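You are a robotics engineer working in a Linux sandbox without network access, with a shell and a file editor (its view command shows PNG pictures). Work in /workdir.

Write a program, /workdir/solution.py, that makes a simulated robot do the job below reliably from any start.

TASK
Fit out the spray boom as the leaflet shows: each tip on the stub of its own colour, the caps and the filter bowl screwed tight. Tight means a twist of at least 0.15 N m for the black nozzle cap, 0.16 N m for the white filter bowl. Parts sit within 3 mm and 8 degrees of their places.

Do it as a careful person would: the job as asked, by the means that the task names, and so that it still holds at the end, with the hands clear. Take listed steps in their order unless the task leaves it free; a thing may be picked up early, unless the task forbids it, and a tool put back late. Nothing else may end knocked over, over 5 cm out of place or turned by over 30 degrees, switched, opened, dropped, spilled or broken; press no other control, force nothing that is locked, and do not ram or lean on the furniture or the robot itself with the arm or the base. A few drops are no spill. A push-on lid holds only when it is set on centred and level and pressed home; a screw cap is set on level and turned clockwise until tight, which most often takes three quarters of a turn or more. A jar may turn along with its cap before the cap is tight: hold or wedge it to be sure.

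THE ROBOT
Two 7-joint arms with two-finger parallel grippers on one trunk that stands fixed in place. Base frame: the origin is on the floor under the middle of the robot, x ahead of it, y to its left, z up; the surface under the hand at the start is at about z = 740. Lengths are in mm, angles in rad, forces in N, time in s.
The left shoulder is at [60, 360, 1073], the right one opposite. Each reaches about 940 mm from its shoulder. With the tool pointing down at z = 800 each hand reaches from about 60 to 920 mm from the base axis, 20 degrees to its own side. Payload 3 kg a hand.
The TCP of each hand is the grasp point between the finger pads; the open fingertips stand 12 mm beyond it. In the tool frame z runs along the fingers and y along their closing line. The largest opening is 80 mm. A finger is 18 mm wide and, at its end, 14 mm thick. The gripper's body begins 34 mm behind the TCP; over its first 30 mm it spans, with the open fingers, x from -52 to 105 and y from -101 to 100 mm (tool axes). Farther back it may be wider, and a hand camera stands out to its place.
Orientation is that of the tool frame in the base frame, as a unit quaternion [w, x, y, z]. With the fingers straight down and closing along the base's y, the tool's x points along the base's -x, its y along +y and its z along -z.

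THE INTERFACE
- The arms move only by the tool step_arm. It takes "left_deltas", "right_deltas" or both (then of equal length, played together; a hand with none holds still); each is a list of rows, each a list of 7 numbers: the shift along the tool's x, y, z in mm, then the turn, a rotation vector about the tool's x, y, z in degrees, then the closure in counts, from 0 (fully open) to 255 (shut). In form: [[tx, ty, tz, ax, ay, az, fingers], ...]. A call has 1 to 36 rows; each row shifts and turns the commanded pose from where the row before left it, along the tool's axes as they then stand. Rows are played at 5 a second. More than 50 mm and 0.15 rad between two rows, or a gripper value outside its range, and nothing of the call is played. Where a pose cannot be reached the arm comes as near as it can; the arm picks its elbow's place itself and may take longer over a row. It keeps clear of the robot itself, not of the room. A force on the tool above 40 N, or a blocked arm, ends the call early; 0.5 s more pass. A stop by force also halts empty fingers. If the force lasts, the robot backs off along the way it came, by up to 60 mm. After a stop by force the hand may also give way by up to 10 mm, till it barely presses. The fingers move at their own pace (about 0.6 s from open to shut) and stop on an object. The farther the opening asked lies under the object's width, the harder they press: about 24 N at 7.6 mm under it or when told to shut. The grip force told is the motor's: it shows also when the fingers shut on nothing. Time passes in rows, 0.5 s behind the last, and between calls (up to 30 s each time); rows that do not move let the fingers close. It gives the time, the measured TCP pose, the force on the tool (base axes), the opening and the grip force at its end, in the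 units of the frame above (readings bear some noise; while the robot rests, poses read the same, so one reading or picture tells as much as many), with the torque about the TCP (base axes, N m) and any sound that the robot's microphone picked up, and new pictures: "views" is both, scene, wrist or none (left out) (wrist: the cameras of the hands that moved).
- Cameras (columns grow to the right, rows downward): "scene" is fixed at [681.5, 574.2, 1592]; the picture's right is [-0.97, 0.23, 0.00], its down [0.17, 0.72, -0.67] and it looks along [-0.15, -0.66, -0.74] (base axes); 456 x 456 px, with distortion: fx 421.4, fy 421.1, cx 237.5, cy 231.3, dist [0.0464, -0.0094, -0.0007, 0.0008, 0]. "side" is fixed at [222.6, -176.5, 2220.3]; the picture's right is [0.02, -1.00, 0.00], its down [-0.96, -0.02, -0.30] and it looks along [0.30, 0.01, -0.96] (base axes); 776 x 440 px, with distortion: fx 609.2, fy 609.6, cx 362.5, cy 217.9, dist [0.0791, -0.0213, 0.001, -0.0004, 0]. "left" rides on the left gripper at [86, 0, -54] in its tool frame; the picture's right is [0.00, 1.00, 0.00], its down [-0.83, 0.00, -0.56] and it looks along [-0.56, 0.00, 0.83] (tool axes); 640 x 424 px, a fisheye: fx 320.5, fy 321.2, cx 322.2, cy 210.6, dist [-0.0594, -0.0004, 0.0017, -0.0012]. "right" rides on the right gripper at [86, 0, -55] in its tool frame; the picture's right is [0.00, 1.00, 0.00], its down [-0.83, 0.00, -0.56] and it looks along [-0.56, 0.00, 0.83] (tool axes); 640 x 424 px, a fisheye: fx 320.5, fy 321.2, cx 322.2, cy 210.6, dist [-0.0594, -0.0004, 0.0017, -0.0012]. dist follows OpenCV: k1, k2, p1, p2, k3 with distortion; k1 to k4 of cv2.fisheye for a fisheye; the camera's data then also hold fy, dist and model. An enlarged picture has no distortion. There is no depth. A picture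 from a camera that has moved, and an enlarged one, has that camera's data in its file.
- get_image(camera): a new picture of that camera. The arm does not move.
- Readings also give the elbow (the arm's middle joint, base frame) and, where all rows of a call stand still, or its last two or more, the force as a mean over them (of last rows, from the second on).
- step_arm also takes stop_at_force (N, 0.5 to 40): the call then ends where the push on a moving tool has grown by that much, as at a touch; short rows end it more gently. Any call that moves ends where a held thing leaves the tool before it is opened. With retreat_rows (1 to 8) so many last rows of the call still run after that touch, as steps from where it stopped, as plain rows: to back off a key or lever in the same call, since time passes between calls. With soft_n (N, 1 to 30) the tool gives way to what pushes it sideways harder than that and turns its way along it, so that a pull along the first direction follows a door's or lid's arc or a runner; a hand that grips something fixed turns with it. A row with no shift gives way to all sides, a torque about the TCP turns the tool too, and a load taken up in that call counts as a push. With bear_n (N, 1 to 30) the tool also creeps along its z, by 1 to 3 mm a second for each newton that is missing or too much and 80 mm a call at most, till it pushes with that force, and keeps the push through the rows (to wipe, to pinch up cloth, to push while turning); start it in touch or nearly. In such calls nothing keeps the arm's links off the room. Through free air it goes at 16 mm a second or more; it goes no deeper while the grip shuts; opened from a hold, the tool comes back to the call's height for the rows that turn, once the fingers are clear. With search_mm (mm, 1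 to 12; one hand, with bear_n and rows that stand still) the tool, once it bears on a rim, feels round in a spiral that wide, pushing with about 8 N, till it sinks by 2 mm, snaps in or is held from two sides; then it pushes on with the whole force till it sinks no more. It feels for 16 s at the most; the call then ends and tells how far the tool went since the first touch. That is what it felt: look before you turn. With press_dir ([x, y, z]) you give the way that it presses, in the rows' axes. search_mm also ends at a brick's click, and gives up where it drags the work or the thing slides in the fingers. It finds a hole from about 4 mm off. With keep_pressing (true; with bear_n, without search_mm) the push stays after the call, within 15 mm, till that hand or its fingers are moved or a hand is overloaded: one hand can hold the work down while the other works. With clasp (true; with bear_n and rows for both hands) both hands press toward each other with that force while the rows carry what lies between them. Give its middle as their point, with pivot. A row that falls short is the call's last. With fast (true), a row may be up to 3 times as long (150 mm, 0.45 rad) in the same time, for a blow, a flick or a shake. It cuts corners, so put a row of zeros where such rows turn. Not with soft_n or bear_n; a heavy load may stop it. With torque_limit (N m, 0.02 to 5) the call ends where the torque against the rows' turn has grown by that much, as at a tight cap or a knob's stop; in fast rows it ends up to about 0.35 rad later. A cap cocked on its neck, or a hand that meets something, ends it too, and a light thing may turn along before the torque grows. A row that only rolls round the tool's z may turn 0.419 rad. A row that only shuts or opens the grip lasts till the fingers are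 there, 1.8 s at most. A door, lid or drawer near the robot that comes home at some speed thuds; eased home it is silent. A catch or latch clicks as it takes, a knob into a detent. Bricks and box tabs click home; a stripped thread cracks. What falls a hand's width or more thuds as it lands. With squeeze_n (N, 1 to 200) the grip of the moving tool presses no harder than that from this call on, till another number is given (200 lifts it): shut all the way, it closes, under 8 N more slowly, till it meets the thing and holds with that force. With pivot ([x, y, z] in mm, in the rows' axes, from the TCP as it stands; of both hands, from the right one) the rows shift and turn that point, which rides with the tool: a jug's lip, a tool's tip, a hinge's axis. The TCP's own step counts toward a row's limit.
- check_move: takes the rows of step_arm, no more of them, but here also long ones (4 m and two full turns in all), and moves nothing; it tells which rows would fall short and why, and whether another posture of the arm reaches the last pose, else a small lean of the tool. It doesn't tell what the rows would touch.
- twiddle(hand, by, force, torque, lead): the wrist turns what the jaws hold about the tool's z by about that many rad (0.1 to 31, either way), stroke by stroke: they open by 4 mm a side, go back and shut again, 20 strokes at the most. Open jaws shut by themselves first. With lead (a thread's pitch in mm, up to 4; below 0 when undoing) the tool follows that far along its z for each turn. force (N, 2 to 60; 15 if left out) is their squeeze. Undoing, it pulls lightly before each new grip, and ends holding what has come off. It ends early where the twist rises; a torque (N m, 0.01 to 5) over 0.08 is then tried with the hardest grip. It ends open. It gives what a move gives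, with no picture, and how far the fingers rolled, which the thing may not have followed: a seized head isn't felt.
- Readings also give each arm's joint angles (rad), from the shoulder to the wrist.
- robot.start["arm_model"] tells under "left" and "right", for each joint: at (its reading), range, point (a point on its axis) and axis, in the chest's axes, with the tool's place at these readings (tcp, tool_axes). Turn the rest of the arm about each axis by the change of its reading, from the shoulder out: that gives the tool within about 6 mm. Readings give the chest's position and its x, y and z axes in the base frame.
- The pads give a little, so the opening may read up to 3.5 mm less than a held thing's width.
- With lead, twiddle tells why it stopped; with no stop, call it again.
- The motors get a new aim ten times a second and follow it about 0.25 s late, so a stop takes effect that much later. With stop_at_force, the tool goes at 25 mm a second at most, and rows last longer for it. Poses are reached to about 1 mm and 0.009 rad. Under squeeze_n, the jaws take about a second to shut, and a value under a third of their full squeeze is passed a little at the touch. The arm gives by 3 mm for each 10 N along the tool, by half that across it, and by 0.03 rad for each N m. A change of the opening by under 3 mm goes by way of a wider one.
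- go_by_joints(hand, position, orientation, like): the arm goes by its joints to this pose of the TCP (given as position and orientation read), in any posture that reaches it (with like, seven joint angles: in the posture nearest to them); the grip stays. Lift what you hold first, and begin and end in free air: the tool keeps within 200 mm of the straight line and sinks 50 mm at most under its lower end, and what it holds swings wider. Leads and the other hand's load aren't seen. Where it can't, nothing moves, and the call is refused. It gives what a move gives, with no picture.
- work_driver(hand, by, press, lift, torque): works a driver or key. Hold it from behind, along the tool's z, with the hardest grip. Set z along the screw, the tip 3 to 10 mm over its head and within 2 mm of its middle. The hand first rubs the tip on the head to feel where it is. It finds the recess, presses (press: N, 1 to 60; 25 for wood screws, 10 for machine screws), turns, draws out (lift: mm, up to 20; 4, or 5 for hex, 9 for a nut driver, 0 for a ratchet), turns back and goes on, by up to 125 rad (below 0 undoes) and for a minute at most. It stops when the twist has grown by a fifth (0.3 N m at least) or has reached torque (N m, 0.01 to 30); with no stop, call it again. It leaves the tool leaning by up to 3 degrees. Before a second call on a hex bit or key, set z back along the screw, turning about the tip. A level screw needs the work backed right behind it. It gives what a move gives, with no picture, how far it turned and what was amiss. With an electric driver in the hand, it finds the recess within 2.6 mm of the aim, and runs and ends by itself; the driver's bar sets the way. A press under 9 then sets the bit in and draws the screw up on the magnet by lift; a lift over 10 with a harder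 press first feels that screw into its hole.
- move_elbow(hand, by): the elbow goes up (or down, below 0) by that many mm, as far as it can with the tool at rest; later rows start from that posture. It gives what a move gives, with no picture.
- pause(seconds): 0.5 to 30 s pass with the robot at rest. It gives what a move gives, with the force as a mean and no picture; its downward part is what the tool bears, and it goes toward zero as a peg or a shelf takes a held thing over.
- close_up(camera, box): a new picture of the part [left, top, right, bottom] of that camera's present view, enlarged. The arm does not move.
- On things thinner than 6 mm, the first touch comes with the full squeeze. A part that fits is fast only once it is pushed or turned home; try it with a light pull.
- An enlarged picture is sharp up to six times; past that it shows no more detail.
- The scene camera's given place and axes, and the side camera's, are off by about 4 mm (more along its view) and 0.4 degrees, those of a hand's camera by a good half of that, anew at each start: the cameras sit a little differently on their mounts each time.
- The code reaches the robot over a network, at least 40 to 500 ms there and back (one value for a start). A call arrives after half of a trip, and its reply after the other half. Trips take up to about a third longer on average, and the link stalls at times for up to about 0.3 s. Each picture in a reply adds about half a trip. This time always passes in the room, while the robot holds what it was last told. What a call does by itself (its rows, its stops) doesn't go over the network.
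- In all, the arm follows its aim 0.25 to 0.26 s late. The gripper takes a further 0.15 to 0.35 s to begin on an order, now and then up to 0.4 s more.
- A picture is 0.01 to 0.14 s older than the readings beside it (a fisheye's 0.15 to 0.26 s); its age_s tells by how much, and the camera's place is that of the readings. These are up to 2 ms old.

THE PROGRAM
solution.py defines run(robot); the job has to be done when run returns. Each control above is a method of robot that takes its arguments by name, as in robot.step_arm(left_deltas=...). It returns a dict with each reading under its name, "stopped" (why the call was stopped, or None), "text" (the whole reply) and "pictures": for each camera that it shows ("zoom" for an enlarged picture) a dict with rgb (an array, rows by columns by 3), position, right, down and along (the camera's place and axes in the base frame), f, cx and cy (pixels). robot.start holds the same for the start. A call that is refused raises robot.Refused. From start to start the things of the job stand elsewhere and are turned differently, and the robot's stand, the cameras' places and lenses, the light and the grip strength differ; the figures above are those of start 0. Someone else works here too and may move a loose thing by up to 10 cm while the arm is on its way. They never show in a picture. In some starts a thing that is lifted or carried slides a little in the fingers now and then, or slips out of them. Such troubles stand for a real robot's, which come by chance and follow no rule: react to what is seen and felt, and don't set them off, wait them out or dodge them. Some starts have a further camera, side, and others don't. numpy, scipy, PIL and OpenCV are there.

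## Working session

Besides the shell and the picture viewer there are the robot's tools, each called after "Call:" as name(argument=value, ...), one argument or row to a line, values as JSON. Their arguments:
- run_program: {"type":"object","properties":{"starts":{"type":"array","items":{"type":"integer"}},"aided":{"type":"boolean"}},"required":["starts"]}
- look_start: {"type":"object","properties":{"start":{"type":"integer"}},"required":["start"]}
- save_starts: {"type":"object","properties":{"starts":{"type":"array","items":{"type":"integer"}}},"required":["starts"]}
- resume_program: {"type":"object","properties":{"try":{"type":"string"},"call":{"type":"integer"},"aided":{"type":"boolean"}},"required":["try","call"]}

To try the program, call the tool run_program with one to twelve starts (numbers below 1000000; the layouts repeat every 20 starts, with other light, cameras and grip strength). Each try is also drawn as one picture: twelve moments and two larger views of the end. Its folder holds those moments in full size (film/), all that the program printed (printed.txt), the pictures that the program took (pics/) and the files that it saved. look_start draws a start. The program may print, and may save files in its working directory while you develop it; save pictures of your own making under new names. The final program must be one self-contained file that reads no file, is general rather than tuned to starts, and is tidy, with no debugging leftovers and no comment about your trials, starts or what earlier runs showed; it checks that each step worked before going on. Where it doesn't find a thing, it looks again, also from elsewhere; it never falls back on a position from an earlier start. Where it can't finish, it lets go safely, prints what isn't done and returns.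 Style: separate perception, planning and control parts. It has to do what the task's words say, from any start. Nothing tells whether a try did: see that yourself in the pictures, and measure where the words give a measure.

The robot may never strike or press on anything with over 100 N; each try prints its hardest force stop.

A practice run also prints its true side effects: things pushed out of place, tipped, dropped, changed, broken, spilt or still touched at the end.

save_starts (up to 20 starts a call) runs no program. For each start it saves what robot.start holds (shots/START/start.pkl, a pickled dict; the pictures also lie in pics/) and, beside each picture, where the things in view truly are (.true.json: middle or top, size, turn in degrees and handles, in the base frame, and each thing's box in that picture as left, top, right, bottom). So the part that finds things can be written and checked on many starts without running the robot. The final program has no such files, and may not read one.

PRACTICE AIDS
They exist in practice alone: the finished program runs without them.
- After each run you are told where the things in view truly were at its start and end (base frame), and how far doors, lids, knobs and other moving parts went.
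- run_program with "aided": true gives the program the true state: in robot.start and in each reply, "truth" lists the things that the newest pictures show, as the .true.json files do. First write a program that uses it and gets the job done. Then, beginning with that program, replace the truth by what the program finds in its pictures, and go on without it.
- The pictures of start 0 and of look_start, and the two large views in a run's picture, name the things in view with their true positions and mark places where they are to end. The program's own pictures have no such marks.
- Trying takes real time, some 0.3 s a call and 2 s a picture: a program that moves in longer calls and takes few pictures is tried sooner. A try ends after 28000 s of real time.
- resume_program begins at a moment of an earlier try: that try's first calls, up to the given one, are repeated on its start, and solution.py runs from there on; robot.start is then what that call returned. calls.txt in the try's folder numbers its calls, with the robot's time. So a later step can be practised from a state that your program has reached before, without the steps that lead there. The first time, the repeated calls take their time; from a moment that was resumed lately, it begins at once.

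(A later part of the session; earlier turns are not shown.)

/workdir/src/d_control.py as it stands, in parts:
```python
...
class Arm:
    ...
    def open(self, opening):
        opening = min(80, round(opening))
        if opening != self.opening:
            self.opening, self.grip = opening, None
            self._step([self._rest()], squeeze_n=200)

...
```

View /workdir/dev/m.png

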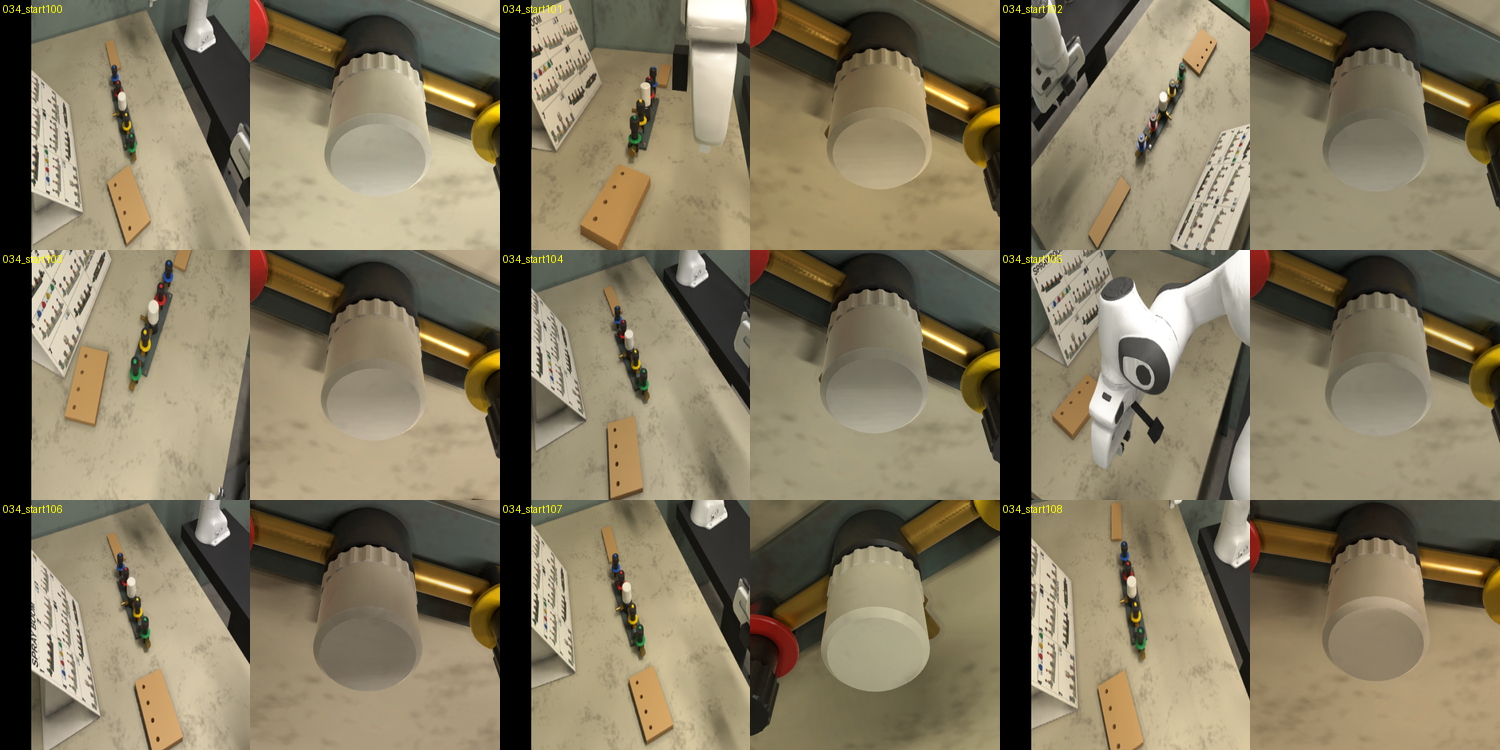

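Call:
run_program(
  starts=[109,110,111,112,113,114,115,116,117],
)

```text
start 109: the program ran to its end; ended at 1892 s after 846 calls; force stops 0; side effects: none; picture: runs/035_start109/film.png
truly, at the start (base frame, mm): white nozzle strainer middle [733.0, 47.0, 753.0], turned 167.0 degrees; brass swirl core middle [581.0, 380.0, 766.0], turned -84.0 degrees; green nozzle tip middle [670.0, -508.0, 748.0], turned -71.0 degrees; white nozzle strainer middle [438.0, -32.0, 753.0], turned -10.0 degrees; brass swirl core middle [585.0, 334.0, 766.0], turned -84.0 degrees; yellow nozzle tip middle [508.0, -99.0, 748.0], turned 82.0 degrees; white nozzle strainer middle [652.0, 130.0, 753.0], turned 122.0 degrees; brass swirl core middle [590.0, 288.0, 766.0], turned -84.0 degrees; red nozzle tip middle [789.0, -400.0, 748.0], turned 179.0 degrees; white nozzle strainer middle [458.0, 33.0, 753.0], turned 61.0 degrees; brass swirl core middle [594.0, 243.0, 766.0], turned -84.0 degrees; blue nozzle tip middle [524.0, -36.0, 748.0], turned 99.0 degrees; orange filter screen middle [759.0, 214.0, 762.0], turned 102.0 degrees; black nozzle cap middle [757.0, -534.0, 751.0], turned 80.0 degrees; black nozzle cap middle [749.0, -327.0, 751.0], turned -37.0 degrees; black nozzle cap middle [658.0, -27.0, 751.0], turned 139.0 degrees
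truly, at the end (base frame, mm): white nozzle strainer middle [600.0, 18.0, 797.0], turned 169.0 degrees; brass swirl core middle [600.0, 105.0, 816.0], turned -109.0 degrees; green nozzle tip middle [600.0, 105.0, 824.0], turned -56.0 degrees; white nozzle strainer middle [600.0, -138.0, 797.0], turned -12.0 degrees; brass swirl core middle [600.0, 18.0, 816.0], turned -102.0 degrees; yellow nozzle tip middle [600.0, 18.0, 824.0], turned 83.0 degrees; white nozzle strainer middle [600.0, 105.0, 797.0], turned 126.0 degrees; brass swirl core middle [600.0, -138.0, 816.0], turned -84.0 degrees; red nozzle tip middle [600.0, -137.0, 824.0], turned 178.0 degrees; white nozzle strainer middle [600.0, -225.0, 797.0], turned 76.0 degrees; brass swirl core middle [600.0, -225.0, 816.0], turned -91.0 degrees; blue nozzle tip middle [600.0, -224.0, 824.0], turned 99.0 degrees; orange filter screen middle [600.0, -60.0, 814.0], turned 88.0 degrees; black nozzle cap middle [600.0, -225.0, 817.0], turned 76.0 degrees; black nozzle cap middle [600.0, -138.0, 817.0], turned -89.0 degrees; black nozzle cap middle [600.0, 18.0, 817.0], turned 110.0 degrees
Trouble: the strainer has left the fingers
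Fitted: strainer on the red socket
Fitted: strainer on the green socket
Fitted: strainer on the yellow socket
Fitted: strainer on the blue socket
Fitted: core on the green socket
The core catches on the yellow socket
Fitted: core on the yellow socket
Fitted: core on the red socket
Fitted: core on the blue socket
Fitted: yellow tip on the yellow socket
Fitted: blue tip on the blue socket
Fitted: red tip on the red socket
Fitted: green tip on the green socket
Fitted: cap on the green socket
Fitted: cap on the red socket
Trouble: the cap has left the fingers
Fitted: yellow tip on the yellow socket
Fitted: blue tip on the blue socket
Fitted: cap on the yellow socket
Fitted: cap on the blue socket
Fitted: screen on the filter socket
Fitted: bowl on the filter socket
The boom is fitted out

start 110: the program ran to its end; ended at 1471 s after 634 calls; force stops 0; side effects: none; picture: runs/035_start110/film.png
truly, at the start (base frame, mm): white nozzle strainer middle [915.0, -228.0, 753.0], turned 4.0 degrees; brass swirl core middle [780.0, 207.0, 766.0], turned -112.0 degrees; green nozzle tip middle [779.0, -523.0, 748.0], turned 81.0 degrees; white nozzle strainer middle [613.0, 259.0, 753.0], turned 168.0 degrees; brass swirl core middle [762.0, 164.0, 766.0], turned -112.0 degrees; yellow nozzle tip middle [690.0, -713.0, 748.0], turned 131.0 degrees; white nozzle strainer middle [599.0, 78.0, 753.0], turned 66.0 degrees; brass swirl core middle [744.0, 122.0, 766.0], turned -112.0 degrees; red nozzle tip middle [620.0, -542.0, 748.0], turned -179.0 degrees; white nozzle strainer middle [831.0, -79.0, 753.0], turned -165.0 degrees; brass swirl core middle [727.0, 79.0, 766.0], turned -112.0 degrees; blue nozzle tip middle [608.0, -630.0, 748.0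], turned 173.0 degrees; orange filter screen middle [786.0, -141.0, 762.0], turned -169.0 degrees; black nozzle cap middle [774.0, -590.0, 751.0], turned -138.0 degrees; black nozzle cap middle [792.0, -369.0, 751.0], turned 39.0 degrees; black nozzle cap middle [786.0, -659.0, 751.0], turned 25.0 degrees
truly, at the end (base frame, mm): white nozzle strainer middle [700.0, -375.0, 797.0], turned 6.0 degrees; brass swirl core middle [700.0, -132.0, 816.0], turned -107.0 degrees; green nozzle tip middle [701.0, -45.0, 824.0], turned 95.0 degrees; white nozzle strainer middle [700.0, -45.0, 797.0], turned 150.0 degrees; brass swirl core middle [700.0, -44.0, 816.0], turned -128.0 degrees; yellow nozzle tip middle [700.0, -132.0, 824.0], turned 146.0 degrees; white nozzle strainer middle [700.0, -132.0, 797.0], turned 79.0 degrees; brass swirl core middle [700.0, -375.0, 816.0], turned -143.0 degrees; red nozzle tip middle [700.0, -288.0, 824.0], turned -179.0 degrees; white nozzle strainer middle [700.0, -288.0, 797.0], turned -146.0 degrees; brass swirl core middle [700.0, -288.0, 816.0], turned -127.0 degrees; blue nozzle tip middle [700.0, -375.0, 824.0], turned -172.0 degrees; orange filter screen middle [700.0, -210.0, 814.0], turned 160.0 degrees; black nozzle cap middle [700.0, -288.0, 817.0], turned -150.0 degrees; black nozzle cap middle [700.0, -132.0, 817.0], turned 86.0 degrees; black nozzle cap middle [700.0, -375.0, 817.0], turned 25.0 degrees
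Fitted: strainer on the yellow socket
Fitted: strainer on the green socket
Fitted: strainer on the red socket
Fitted: strainer on the blue socket
Fitted: core on the green socket
Fitted: core on the yellow socket
Fitted: core on the red socket
The core catches on the blue socket
Fitted: core on the blue socket
Fitted: red tip on the red socket
Fitted: blue tip on the blue socket
Fitted: green tip on the green socket
Fitted: yellow tip on the yellow socket
Fitted: cap on the red socket
Fitted: cap on the green socket
Fitted: cap on the blue socket
Fitted: cap on the yellow socket
Fitted: screen on the filter socket
Fitted: bowl on the filter socket
The boom is fitted out

start 111: the program ran to its end; ended at 1522 s after 728 calls; force stops 0; side effects: none; picture: runs/035_start111/film.png
truly, at the start (base frame, mm): white nozzle strainer middle [751.0, 88.0, 753.0], turned -86.0 degrees; brass swirl core middle [464.0, 239.0, 766.0], turned -81.0 degrees; green nozzle tip middle [475.0, -481.0, 748.0], turned -4.0 degrees; white nozzle strainer middle [528.0, -35.0, 753.0], turned -48.0 degrees; brass swirl core middle [471.0, 193.0, 766.0], turned -81.0 degrees; yellow nozzle tip middle [532.0, -589.0, 748.0], turned 177.0 degrees; white nozzle strainer middle [715.0, -58.0, 753.0], turned -160.0 degrees; brass swirl core middle [478.0, 148.0, 766.0], turned -81.0 degrees; red nozzle tip middle [649.0, -635.0, 748.0], turned -38.0 degrees; white nozzle strainer middle [484.0, -213.0, 753.0], turned -153.0 degrees; brass swirl core middle [486.0, 102.0, 766.0], turned -81.0 degrees; blue nozzle tip middle [608.0, -388.0, 748.0], turned -174.0 degrees; orange filter screen middle [666.0, 319.0, 762.0], turned -1.0 degrees; black nozzle cap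 middle [679.0, -555.0, 751.0], turned -141.0 degrees; black nozzle cap middle [466.0, -145.0, 751.0], turned 157.0 degrees; black nozzle cap middle [669.0, -435.0, 751.0], turned 163.0 degrees
truly, at the end (base frame, mm): white nozzle strainer middle [600.0, 5.0, 797.0], turned -101.0 degrees; brass swirl core middle [600.0, 6.0, 816.0], turned -51.0 degrees; green nozzle tip middle [600.0, 6.0, 824.0], turned 10.0 degrees; white nozzle strainer middle [600.0, -238.0, 797.0], turned -144.0 degrees; brass swirl core middle [600.0, -82.0, 816.0], turned -97.0 degrees; yellow nozzle tip middle [599.0, -82.0, 824.0], turned -168.0 degrees; white nozzle strainer middle [600.0, -82.0, 797.0], turned -146.0 degrees; brass swirl core middle [600.0, -238.0, 816.0], turned -81.0 degrees; red nozzle tip middle [600.0, -238.0, 824.0], turned -23.0 degrees; white nozzle strainer middle [600.0, -325.0, 797.0], turned -170.0 degrees; brass swirl core middle [600.0, -325.0, 816.0], turned -95.0 degrees; blue nozzle tip middle [600.0, -325.0, 824.0], turned 96.0 degrees; orange filter screen middle [600.0, -159.0, 814.0], turned -16.0 degrees; black nozzle cap middle [600.0, -325.0, 817.0], turned -156.0 degrees; black nozzle cap middle [600.0, 5.0, 817.0], turned 143.0 degrees; black nozzle cap middle [600.0, -238.0, 817.0], turned 147.0 degrees
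Trouble: the fingers did not get hold of the strainer
Fitted: strainer on the yellow socket
Fitted: strainer on the blue socket
The strainer is not where it was
Fitted: strainer on the green socket
Fitted: strainer on the red socket
Fitted: core on the yellow socket
Fitted: core on the red socket
Fitted: core on the blue socket
Fitted: core on the green socket
Fitted: red tip on the red socket
Fitted: green tip on the green socket
Fitted: yellow tip on the yellow socket
Fitted: blue tip on the blue socket
Fitted: cap on the green socket
Fitted: cap on the red socket
Fitted: cap on the blue socket
Fitted: cap on the yellow socket
Fitted: screen on the filter socket
Fitted: bowl on the filter socket
The boom is fitted out

start 112: the program ran to its end; ended at 1690 s after 797 calls; force stops 0; side effects: none; picture: runs/035_start112/film.png
truly, at the start (base frame, mm): white nozzle strainer middle [827.0, 120.0, 753.0], turned -90.0 degrees; brass swirl core middle [604.0, 343.0, 766.0], turned -91.0 degrees; green nozzle tip middle [825.0, -471.0, 748.0], turned -137.0 degrees; white nozzle strainer middle [792.0, 61.0, 753.0], turned 11.0 degrees; brass swirl core middle [603.0, 297.0, 766.0], turned -91.0 degrees; yellow nozzle tip middle [545.0, -515.0, 748.0], turned 119.0 degrees; white nozzle strainer middle [782.0, 160.0, 753.0], turned 175.0 degrees; brass swirl core middle [602.0, 251.0, 766.0], turned -91.0 degrees; red nozzle tip middle [581.0, -315.0, 748.0], turned 83.0 degrees; white nozzle strainer middle [747.0, -77.0, 753.0], turned -102.0 degrees; brass swirl core middle [601.0, 205.0, 766.0], turned -91.0 degrees; blue nozzle tip middle [745.0, -560.0, 748.0], turned -179.0 degrees; orange filter screen middle [787.0, -147.0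, 762.0], turned 155.0 degrees; black nozzle cap middle [724.0, -282.0, 751.0], turned 3.0 degrees; black nozzle cap middle [818.0, -234.0, 751.0], turned -159.0 degrees; black nozzle cap middle [832.0, -358.0, 751.0], turned 145.0 degrees
truly, at the end (base frame, mm): white nozzle strainer middle [650.0, -188.0, 797.0], turned -101.0 degrees; brass swirl core middle [650.0, 55.0, 816.0], turned -108.0 degrees; green nozzle tip middle [650.0, 56.0, 824.0], turned -121.0 degrees; white nozzle strainer middle [650.0, -32.0, 797.0], turned 11.0 degrees; brass swirl core middle [650.0, -32.0, 816.0], turned -107.0 degrees; yellow nozzle tip middle [650.0, -32.0, 824.0], turned 135.0 degrees; white nozzle strainer middle [650.0, 55.0, 797.0], turned 168.0 degrees; brass swirl core middle [650.0, -188.0, 816.0], turned -108.0 degrees; red nozzle tip middle [650.0, -188.0, 824.0], turned 82.0 degrees; white nozzle strainer middle [650.0, -275.0, 797.0], turned -102.0 degrees; brass swirl core middle [650.0, -275.0, 816.0], turned -105.0 degrees; blue nozzle tip middle [649.0, -275.0, 824.0], turned -139.0 degrees; orange filter screen middle [650.0, -110.0, 814.0], turned 158.0 degrees; black nozzle cap middle [650.0, -188.0, 817.0], turned 31.0 degrees; black nozzle cap middle [650.0, 55.0, 817.0], turned -157.0 degrees; black nozzle cap middle [650.0, -32.0, 817.0], turned 146.0 degrees
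Fitted: strainer on the blue socket
Fitted: strainer on the green socket
Fitted: strainer on the yellow socket
Fitted: strainer on the red socket
The core catches on the green socket
Fitted: core on the green socket
The core catches on the yellow socket
Fitted: core on the yellow socket
Fitted: core on the red socket
Fitted: core on the blue socket
Fitted: red tip on the red socket
Trouble: the right arm fell short
Fitted: blue tip on the blue socket
Fitted: yellow tip on the yellow socket
The green tip catches on the green socket
Fitted: green tip on the green socket
Fitted: cap on the blue socket
Fitted: cap on the green socket
The cap catches on the yellow socket
Fitted: cap on the yellow socket
Fitted: cap on the red socket
Fitted: screen on the filter socket
Fitted: bowl on the filter socket
The boom is fitted out

start 113: the program ran to its end; ended at 1681 s after 805 calls; force stops 0; side effects: none; picture: runs/035_start113/film.png
truly, at the start (base frame, mm): white nozzle strainer middle [694.0, 439.0, 753.0], turned -98.0 degrees; brass swirl core middle [703.0, 366.0, 766.0], turned -82.0 degrees; green nozzle tip middle [600.0, -371.0, 748.0], turned 104.0 degrees; white nozzle strainer middle [846.0, -72.0, 753.0], turned 52.0 degrees; brass swirl core middle [710.0, 321.0, 766.0], turned -82.0 degrees; yellow nozzle tip middle [582.0, -461.0, 748.0], turned 91.0 degrees; white nozzle strainer middle [797.0, 161.0, 753.0], turned -11.0 degrees; brass swirl core middle [716.0, 275.0, 766.0], turned -82.0 degrees; red nozzle tip middle [888.0, -436.0, 748.0], turned -27.0 degrees; white nozzle strainer middle [640.0, 289.0, 753.0], turned 127.0 degrees; brass swirl core middle [723.0, 230.0, 766.0], turned -82.0 degrees; blue nozzle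 tip middle [753.0, -117.0, 748.0], turned 119.0 degrees; orange filter screen middle [756.0, -3.0, 762.0], turned 135.0 degrees; black nozzle cap middle [819.0, -369.0, 751.0], turned -60.0 degrees; black nozzle cap middle [495.0, -480.0, 751.0], turned 80.0 degrees; black nozzle cap middle [657.0, -548.0, 751.0], turned 107.0 degrees
truly, at the end (base frame, mm): white nozzle strainer middle [700.0, 105.0, 797.0], turned -102.0 degrees; brass swirl core middle [700.0, 105.0, 816.0], turned -114.0 degrees; green nozzle tip middle [701.0, 105.0, 824.0], turned 119.0 degrees; white nozzle strainer middle [700.0, -225.0, 797.0], turned 57.0 degrees; brass swirl core middle [700.0, 19.0, 816.0], turned -96.0 degrees; yellow nozzle tip middle [700.0, 18.0, 824.0], turned 106.0 degrees; white nozzle strainer middle [700.0, -138.0, 797.0], turned -50.0 degrees; brass swirl core middle [700.0, -138.0, 816.0], turned -112.0 degrees; red nozzle tip middle [700.0, -138.0, 824.0], turned -27.0 degrees; white nozzle strainer middle [700.0, 18.0, 797.0], turned 120.0 degrees; brass swirl core middle [700.0, -225.0, 816.0], turned -97.0 degrees; blue nozzle tip middle [700.0, -225.0, 824.0], turned 134.0 degrees; orange filter screen middle [700.0, -60.0, 814.0], turned 120.0 degrees; black nozzle cap middle [700.0, -138.0, 817.0], turned -76.0 degrees; black nozzle cap middle [700.0, -225.0, 817.0], turned 64.0 degrees; black nozzle cap middle [700.0, 18.0, 817.0], turned 149.0 degrees
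Fitted: strainer on the yellow socket
Fitted: strainer on the green socket
Fitted: strainer on the red socket
Fitted: strainer on the blue socket
Fitted: core on the green socket
The core catches on the yellow socket
Fitted: core on the yellow socket
The core catches on the red socket
Fitted: core on the red socket
Fitted: core on the blue socket
Fitted: yellow tip on the yellow socket
Fitted: green tip on the green socket
Fitted: red tip on the red socket
Trouble: the fingers did not get hold of the blue tip
Fitted: blue tip on the blue socket
Fitted: cap on the red socket
Fitted: cap on the blue socket
The cap catches on the yellow socket
Fitted: cap on the yellow socket
Fitted: cap on the green socket
Fitted: screen on the filter socket
Fitted: bowl on the filter socket
The boom is fitted out

start 114: the program ran to its end; ended at 1366 s after 646 calls; force stops 0; side effects: none; picture: runs/035_start114/film.png
truly, at the start (base frame, mm): white nozzle strainer middle [759.0, -83.0, 753.0], turned 162.0 degrees; brass swirl core middle [468.0, 287.0, 766.0], turned -83.0 degrees; green nozzle tip middle [668.0, -122.0, 748.0], turned -158.0 degrees; white nozzle strainer middle [475.0, 380.0, 753.0], turned -40.0 degrees; brass swirl core middle [474.0, 242.0, 766.0], turned -83.0 degrees; yellow nozzle tip middle [504.0, -413.0, 748.0], turned -90.0 degrees; white nozzle strainer middle [535.0, 56.0, 753.0], turned 0.0 degrees; brass swirl core middle [479.0, 196.0, 766.0], turned -83.0 degrees; red nozzle tip middle [703.0, -285.0, 748.0], turned 126.0 degrees; white nozzle strainer middle [665.0, 73.0, 753.0], turned 87.0 degrees; brass swirl core middle [485.0, 150.0, 766.0], turned -83.0 degrees; blue nozzle tip middle [513.0, -134.0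, 748.0], turned 15.0 degrees; orange filter screen middle [627.0, 288.0, 762.0], turned -124.0 degrees; black nozzle cap middle [483.0, -564.0, 751.0], turned -157.0 degrees; black nozzle cap middle [460.0, -99.0, 751.0], turned -177.0 degrees; black nozzle cap middle [706.0, -192.0, 751.0], turned -2.0 degrees
truly, at the end (base frame, mm): white nozzle strainer middle [600.0, -225.0, 797.0], turned 170.0 degrees; brass swirl core middle [600.0, 105.0, 816.0], turned -83.0 degrees; green nozzle tip middle [600.0, 105.0, 824.0], turned -128.0 degrees; white nozzle strainer middle [600.0, 105.0, 797.0], turned -57.0 degrees; brass swirl core middle [600.0, 19.0, 816.0], turned -83.0 degrees; yellow nozzle tip middle [600.0, 19.0, 824.0], turned -75.0 degrees; white nozzle strainer middle [600.0, -138.0, 797.0], turned -17.0 degrees; brass swirl core middle [600.0, -138.0, 816.0], turned -83.0 degrees; red nozzle tip middle [600.0, -138.0, 824.0], turned 127.0 degrees; white nozzle strainer middle [600.0, 18.0, 797.0], turned 81.0 degrees; brass swirl core middle [600.0, -225.0, 816.0], turned -83.0 degrees; blue nozzle tip middle [600.0, -225.0, 824.0], turned 15.0 degrees; orange filter screen middle [600.0, -60.0, 814.0], turned -139.0 degrees; black nozzle cap middle [600.0, -225.0, 817.0], turned -144.0 degrees; black nozzle cap middle [600.0, 105.0, 817.0], turned 155.0 degrees; black nozzle cap middle [600.0, 18.0, 817.0], turned 0.0 degrees
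Fitted: strainer on the yellow socket
Fitted: strainer on the red socket
Fitted: strainer on the blue socket
Fitted: strainer on the green socket
The core catches on the green socket
Fitted: core on the green socket
Fitted: core on the yellow socket
Fitted: core on the red socket
Fitted: core on the blue socket
Fitted: blue tip on the blue socket
Fitted: red tip on the red socket
Fitted: yellow tip on the yellow socket
Fitted: green tip on the green socket
Fitted: cap on the green socket
Fitted: cap on the blue socket
Fitted: cap on the red socket
Fitted: cap on the yellow socket
Fitted: screen on the filter socket
Fitted: bowl on the filter socket
The boom is fitted out

start 115: the program ran to its end; ended at 1641 s after 863 calls; force stops 0; side effects: none; picture: runs/035_start115/film.png
truly, at the start (base frame, mm): white nozzle strainer middle [640.0, 475.0, 753.0], turned -140.0 degrees; brass swirl core middle [504.0, 405.0, 766.0], turned -117.0 degrees; green nozzle tip middle [590.0, -251.0, 748.0], turned -19.0 degrees; white nozzle strainer middle [776.0, 420.0, 753.0], turned -43.0 degrees; brass swirl core middle [483.0, 364.0, 766.0], turned -117.0 degrees; yellow nozzle tip middle [674.0, 76.0, 748.0], turned -138.0 degrees; white nozzle strainer middle [718.0, 244.0, 753.0], turned 42.0 degrees; brass swirl core middle [462.0, 323.0, 766.0], turned -117.0 degrees; red nozzle tip middle [625.0, -422.0, 748.0], turned 25.0 degrees; white nozzle strainer middle [728.0, 167.0, 753.0], turned 102.0 degrees; brass swirl core middle [442.0, 282.0, 766.0], turned -117.0 degrees; blue nozzle tip middle [498.0, -156.0, 748.0], turned 101.0 degrees; orange filter screen middle [791.0, 334.0, 762.0], turned -144.0 degrees; black nozzle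 cap middle [662.0, -179.0, 751.0], turned -78.0 degrees; black nozzle cap middle [810.0, -117.0, 751.0], turned 116.0 degrees; black nozzle cap middle [510.0, 63.0, 751.0], turned 62.0 degrees
truly, at the end (base frame, mm): white nozzle strainer middle [600.0, 205.0, 797.0], turned -146.0 degrees; brass swirl core middle [600.0, 205.0, 816.0], turned -119.0 degrees; green nozzle tip middle [599.0, 205.0, 824.0], turned -147.0 degrees; white nozzle strainer middle [600.0, 118.0, 797.0], turned -56.0 degrees; brass swirl core middle [600.0, 119.0, 816.0], turned -130.0 degrees; yellow nozzle tip middle [600.0, 119.0, 824.0], turned 155.0 degrees; white nozzle strainer middle [600.0, -38.0, 797.0], turned 40.0 degrees; brass swirl core middle [600.0, -38.0, 816.0], turned -134.0 degrees; red nozzle tip middle [600.0, -38.0, 824.0], turned 40.0 degrees; white nozzle strainer middle [600.0, -125.0, 797.0], turned 101.0 degrees; brass swirl core middle [600.0, -125.0, 816.0], turned -116.0 degrees; blue nozzle tip middle [601.0, -125.0, 824.0], turned 101.0 degrees; orange filter screen middle [601.0, 40.0, 814.0], turned -159.0 degrees; black nozzle cap middle [600.0, -125.0, 817.0], turned -76.0 degrees; black nozzle cap middle [600.0, -38.0, 817.0], turned 105.0 degrees; black nozzle cap middle [600.0, 205.0, 817.0], turned 48.0 degrees
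Fitted: strainer on the green socket
Fitted: strainer on the red socket
Fitted: strainer on the blue socket
Fitted: strainer on the yellow socket
Fitted: core on the green socket
Fitted: core on the yellow socket
Fitted: core on the red socket
Fitted: core on the blue socket
Fitted: blue tip on the blue socket
Fitted: red tip on the red socket
Fitted: yellow tip on the yellow socket
Fitted: green tip on the green socket
Fitted: cap on the green socket
Fitted: cap on the yellow socket
Fitted: cap on the blue socket
Fitted: cap on the red socket
The screen catches on the filter socket
Fitted: screen on the filter socket
Fitted: bowl on the filter socket
The boom is fitted out

start 116: the program ran to its end; ended at 1606 s after 704 calls; force stops 0; side effects: none; picture: runs/035_start116/film.png
truly, at the start (base frame, mm): white nozzle strainer middle [560.0, 244.0, 753.0], turned 176.0 degrees; brass swirl core middle [635.0, 281.0, 766.0], turned -84.0 degrees; green nozzle tip middle [741.0, -514.0, 748.0], turned 120.0 degrees; white nozzle strainer middle [570.0, 111.0, 753.0], turned -174.0 degrees; brass swirl core middle [640.0, 236.0, 766.0], turned -84.0 degrees; yellow nozzle tip middle [688.0, -305.0, 748.0], turned 75.0 degrees; white nozzle strainer middle [687.0, 343.0, 753.0], turned -153.0 degrees; brass swirl core middle [645.0, 190.0, 766.0], turned -84.0 degrees; red nozzle tip middle [550.0, -303.0, 748.0], turned -149.0 degrees; white nozzle strainer middle [762.0, 195.0, 753.0], turned 151.0 degrees; brass swirl core middle [650.0, 144.0, 766.0], turned -84.0 degrees; blue nozzle tip middle [683.0, -490.0, 748.0], turned 76.0 degrees; orange filter screen middle [486.0, -85.0, 762.0], turned 87.0 degrees; black nozzle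 cap middle [532.0, -522.0, 751.0], turned -120.0 degrees; black nozzle cap middle [734.0, -465.0, 751.0], turned 90.0 degrees; black nozzle cap middle [483.0, -444.0, 751.0], turned -25.0 degrees
truly, at the end (base frame, mm): white nozzle strainer middle [650.0, 55.0, 797.0], turned 169.0 degrees; brass swirl core middle [650.0, 55.0, 816.0], turned -99.0 degrees; green nozzle tip middle [650.0, 55.0, 824.0], turned 179.0 degrees; white nozzle strainer middle [650.0, -275.0, 797.0], turned 180.0 degrees; brass swirl core middle [650.0, -31.0, 816.0], turned -83.0 degrees; yellow nozzle tip middle [650.0, -31.0, 824.0], turned 105.0 degrees; white nozzle strainer middle [650.0, -188.0, 797.0], turned -121.0 degrees; brass swirl core middle [650.0, -188.0, 816.0], turned -105.0 degrees; red nozzle tip middle [650.0, -188.0, 824.0], turned -150.0 degrees; white nozzle strainer middle [650.0, -32.0, 797.0], turned 145.0 degrees; brass swirl core middle [650.0, -274.0, 816.0], turned -99.0 degrees; blue nozzle tip middle [650.0, -274.0, 824.0], turned 77.0 degrees; orange filter screen middle [650.0, -109.0, 814.0], turned 87.0 degrees; black nozzle cap middle [650.0, -188.0, 817.0], turned -135.0 degrees; black nozzle cap middle [650.0, -275.0, 817.0], turned 77.0 degrees; black nozzle cap middle [650.0, -32.0, 817.0], turned -24.0 degrees
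Fitted: strainer on the blue socket
Fitted: strainer on the yellow socket
Fitted: strainer on the green socket
Fitted: strainer on the red socket
Fitted: core on the green socket
Fitted: core on the yellow socket
Fitted: core on the red socket
Fitted: core on the blue socket
Fitted: red tip on the red socket
Fitted: blue tip on the blue socket
Fitted: green tip on the green socket
Fitted: yellow tip on the yellow socket
Fitted: cap on the blue socket
Fitted: cap on the red socket
Fitted: cap on the yellow socket
Trouble: the cap has left the fingers
Fitted: green tip on the green socket
Fitted: cap on the green socket
Fitted: screen on the filter socket
Fitted: bowl on the filter socket
The boom is fitted out

start 117: the program ran to its end; ended at 1351 s after 639 calls; force stops 0; side effects: none; picture: runs/035_start117/film.png
truly, at the start (base frame, mm): white nozzle strainer middle [740.0, 238.0, 753.0], turned 22.0 degrees; brass swirl core middle [489.0, 290.0, 766.0], turned -97.0 degrees; green nozzle tip middle [564.0, -562.0, 748.0], turned -147.0 degrees; white nozzle strainer middle [495.0, 61.0, 753.0], turned 53.0 degrees; brass swirl core middle [483.0, 244.0, 766.0], turned -97.0 degrees; yellow nozzle tip middle [575.0, -174.0, 756.0], turned -177.0 degrees; white nozzle strainer middle [630.0, 245.0, 753.0], turned 127.0 degrees; brass swirl core middle [478.0, 198.0, 766.0], turned -97.0 degrees; red nozzle tip middle [483.0, -499.0, 748.0], turned 106.0 degrees; white nozzle strainer middle [685.0, -54.0, 753.0], turned -84.0 degrees; brass swirl core middle [472.0, 153.0, 766.0], turned -97.0 degrees; blue nozzle tip middle [724.0, -457.0, 748.0], turned 46.0 degrees; orange filter screen middle [644.0, 432.0, 762.0], turned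 -55.0 degrees; black nozzle cap middle [669.0, -275.0, 751.0], turned 129.0 degrees; black nozzle cap middle [759.0, -85.0, 751.0], turned -115.0 degrees; black nozzle cap middle [655.0, -160.0, 751.0], turned 35.0 degrees
truly, at the end (base frame, mm): white nozzle strainer middle [600.0, 18.0, 797.0], turned 11.0 degrees; brass swirl core middle [600.0, 105.0, 816.0], turned -96.0 degrees; green nozzle tip middle [600.0, 105.0, 824.0], turned -133.0 degrees; white nozzle strainer middle [600.0, -138.0, 797.0], turned 56.0 degrees; brass swirl core middle [600.0, 18.0, 816.0], turned -97.0 degrees; yellow nozzle tip middle [600.0, 18.0, 824.0], turned -151.0 degrees; white nozzle strainer middle [600.0, 105.0, 797.0], turned 122.0 degrees; brass swirl core middle [600.0, -138.0, 816.0], turned -95.0 degrees; red nozzle tip middle [601.0, -138.0, 824.0], turned 106.0 degrees; white nozzle strainer middle [600.0, -225.0, 797.0], turned -79.0 degrees; brass swirl core middle [600.0, -225.0, 816.0], turned -96.0 degrees; blue nozzle tip middle [600.0, -225.0, 824.0], turned 45.0 degrees; orange filter screen middle [600.0, -60.0, 814.0], turned -69.0 degrees; black nozzle cap middle [600.0, -225.0, 817.0], turned 118.0 degrees; black nozzle cap middle [600.0, 18.0, 817.0], turned -132.0 degrees; black nozzle cap middle [600.0, -138.0, 817.0], turned 34.0 degrees
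Fitted: strainer on the blue socket
Fitted: strainer on the red socket
Fitted: strainer on the green socket
Fitted: strainer on the yellow socket
Fitted: core on the green socket
Fitted: core on the yellow socket
Fitted: core on the red socket
Fitted: core on the blue socket
Fitted: blue tip on the blue socket
The red tip catches on the red socket
Fitted: red tip on the red socket
Fitted: green tip on the green socket
Fitted: yellow tip on the yellow socket
Fitted: cap on the blue socket
Fitted: cap on the green socket
Fitted: cap on the yellow socket
The cap is not where it was
Fitted: cap on the red socket
Fitted: screen on the filter socket
Fitted: bowl on the filter socket
The boom is fitted out
```

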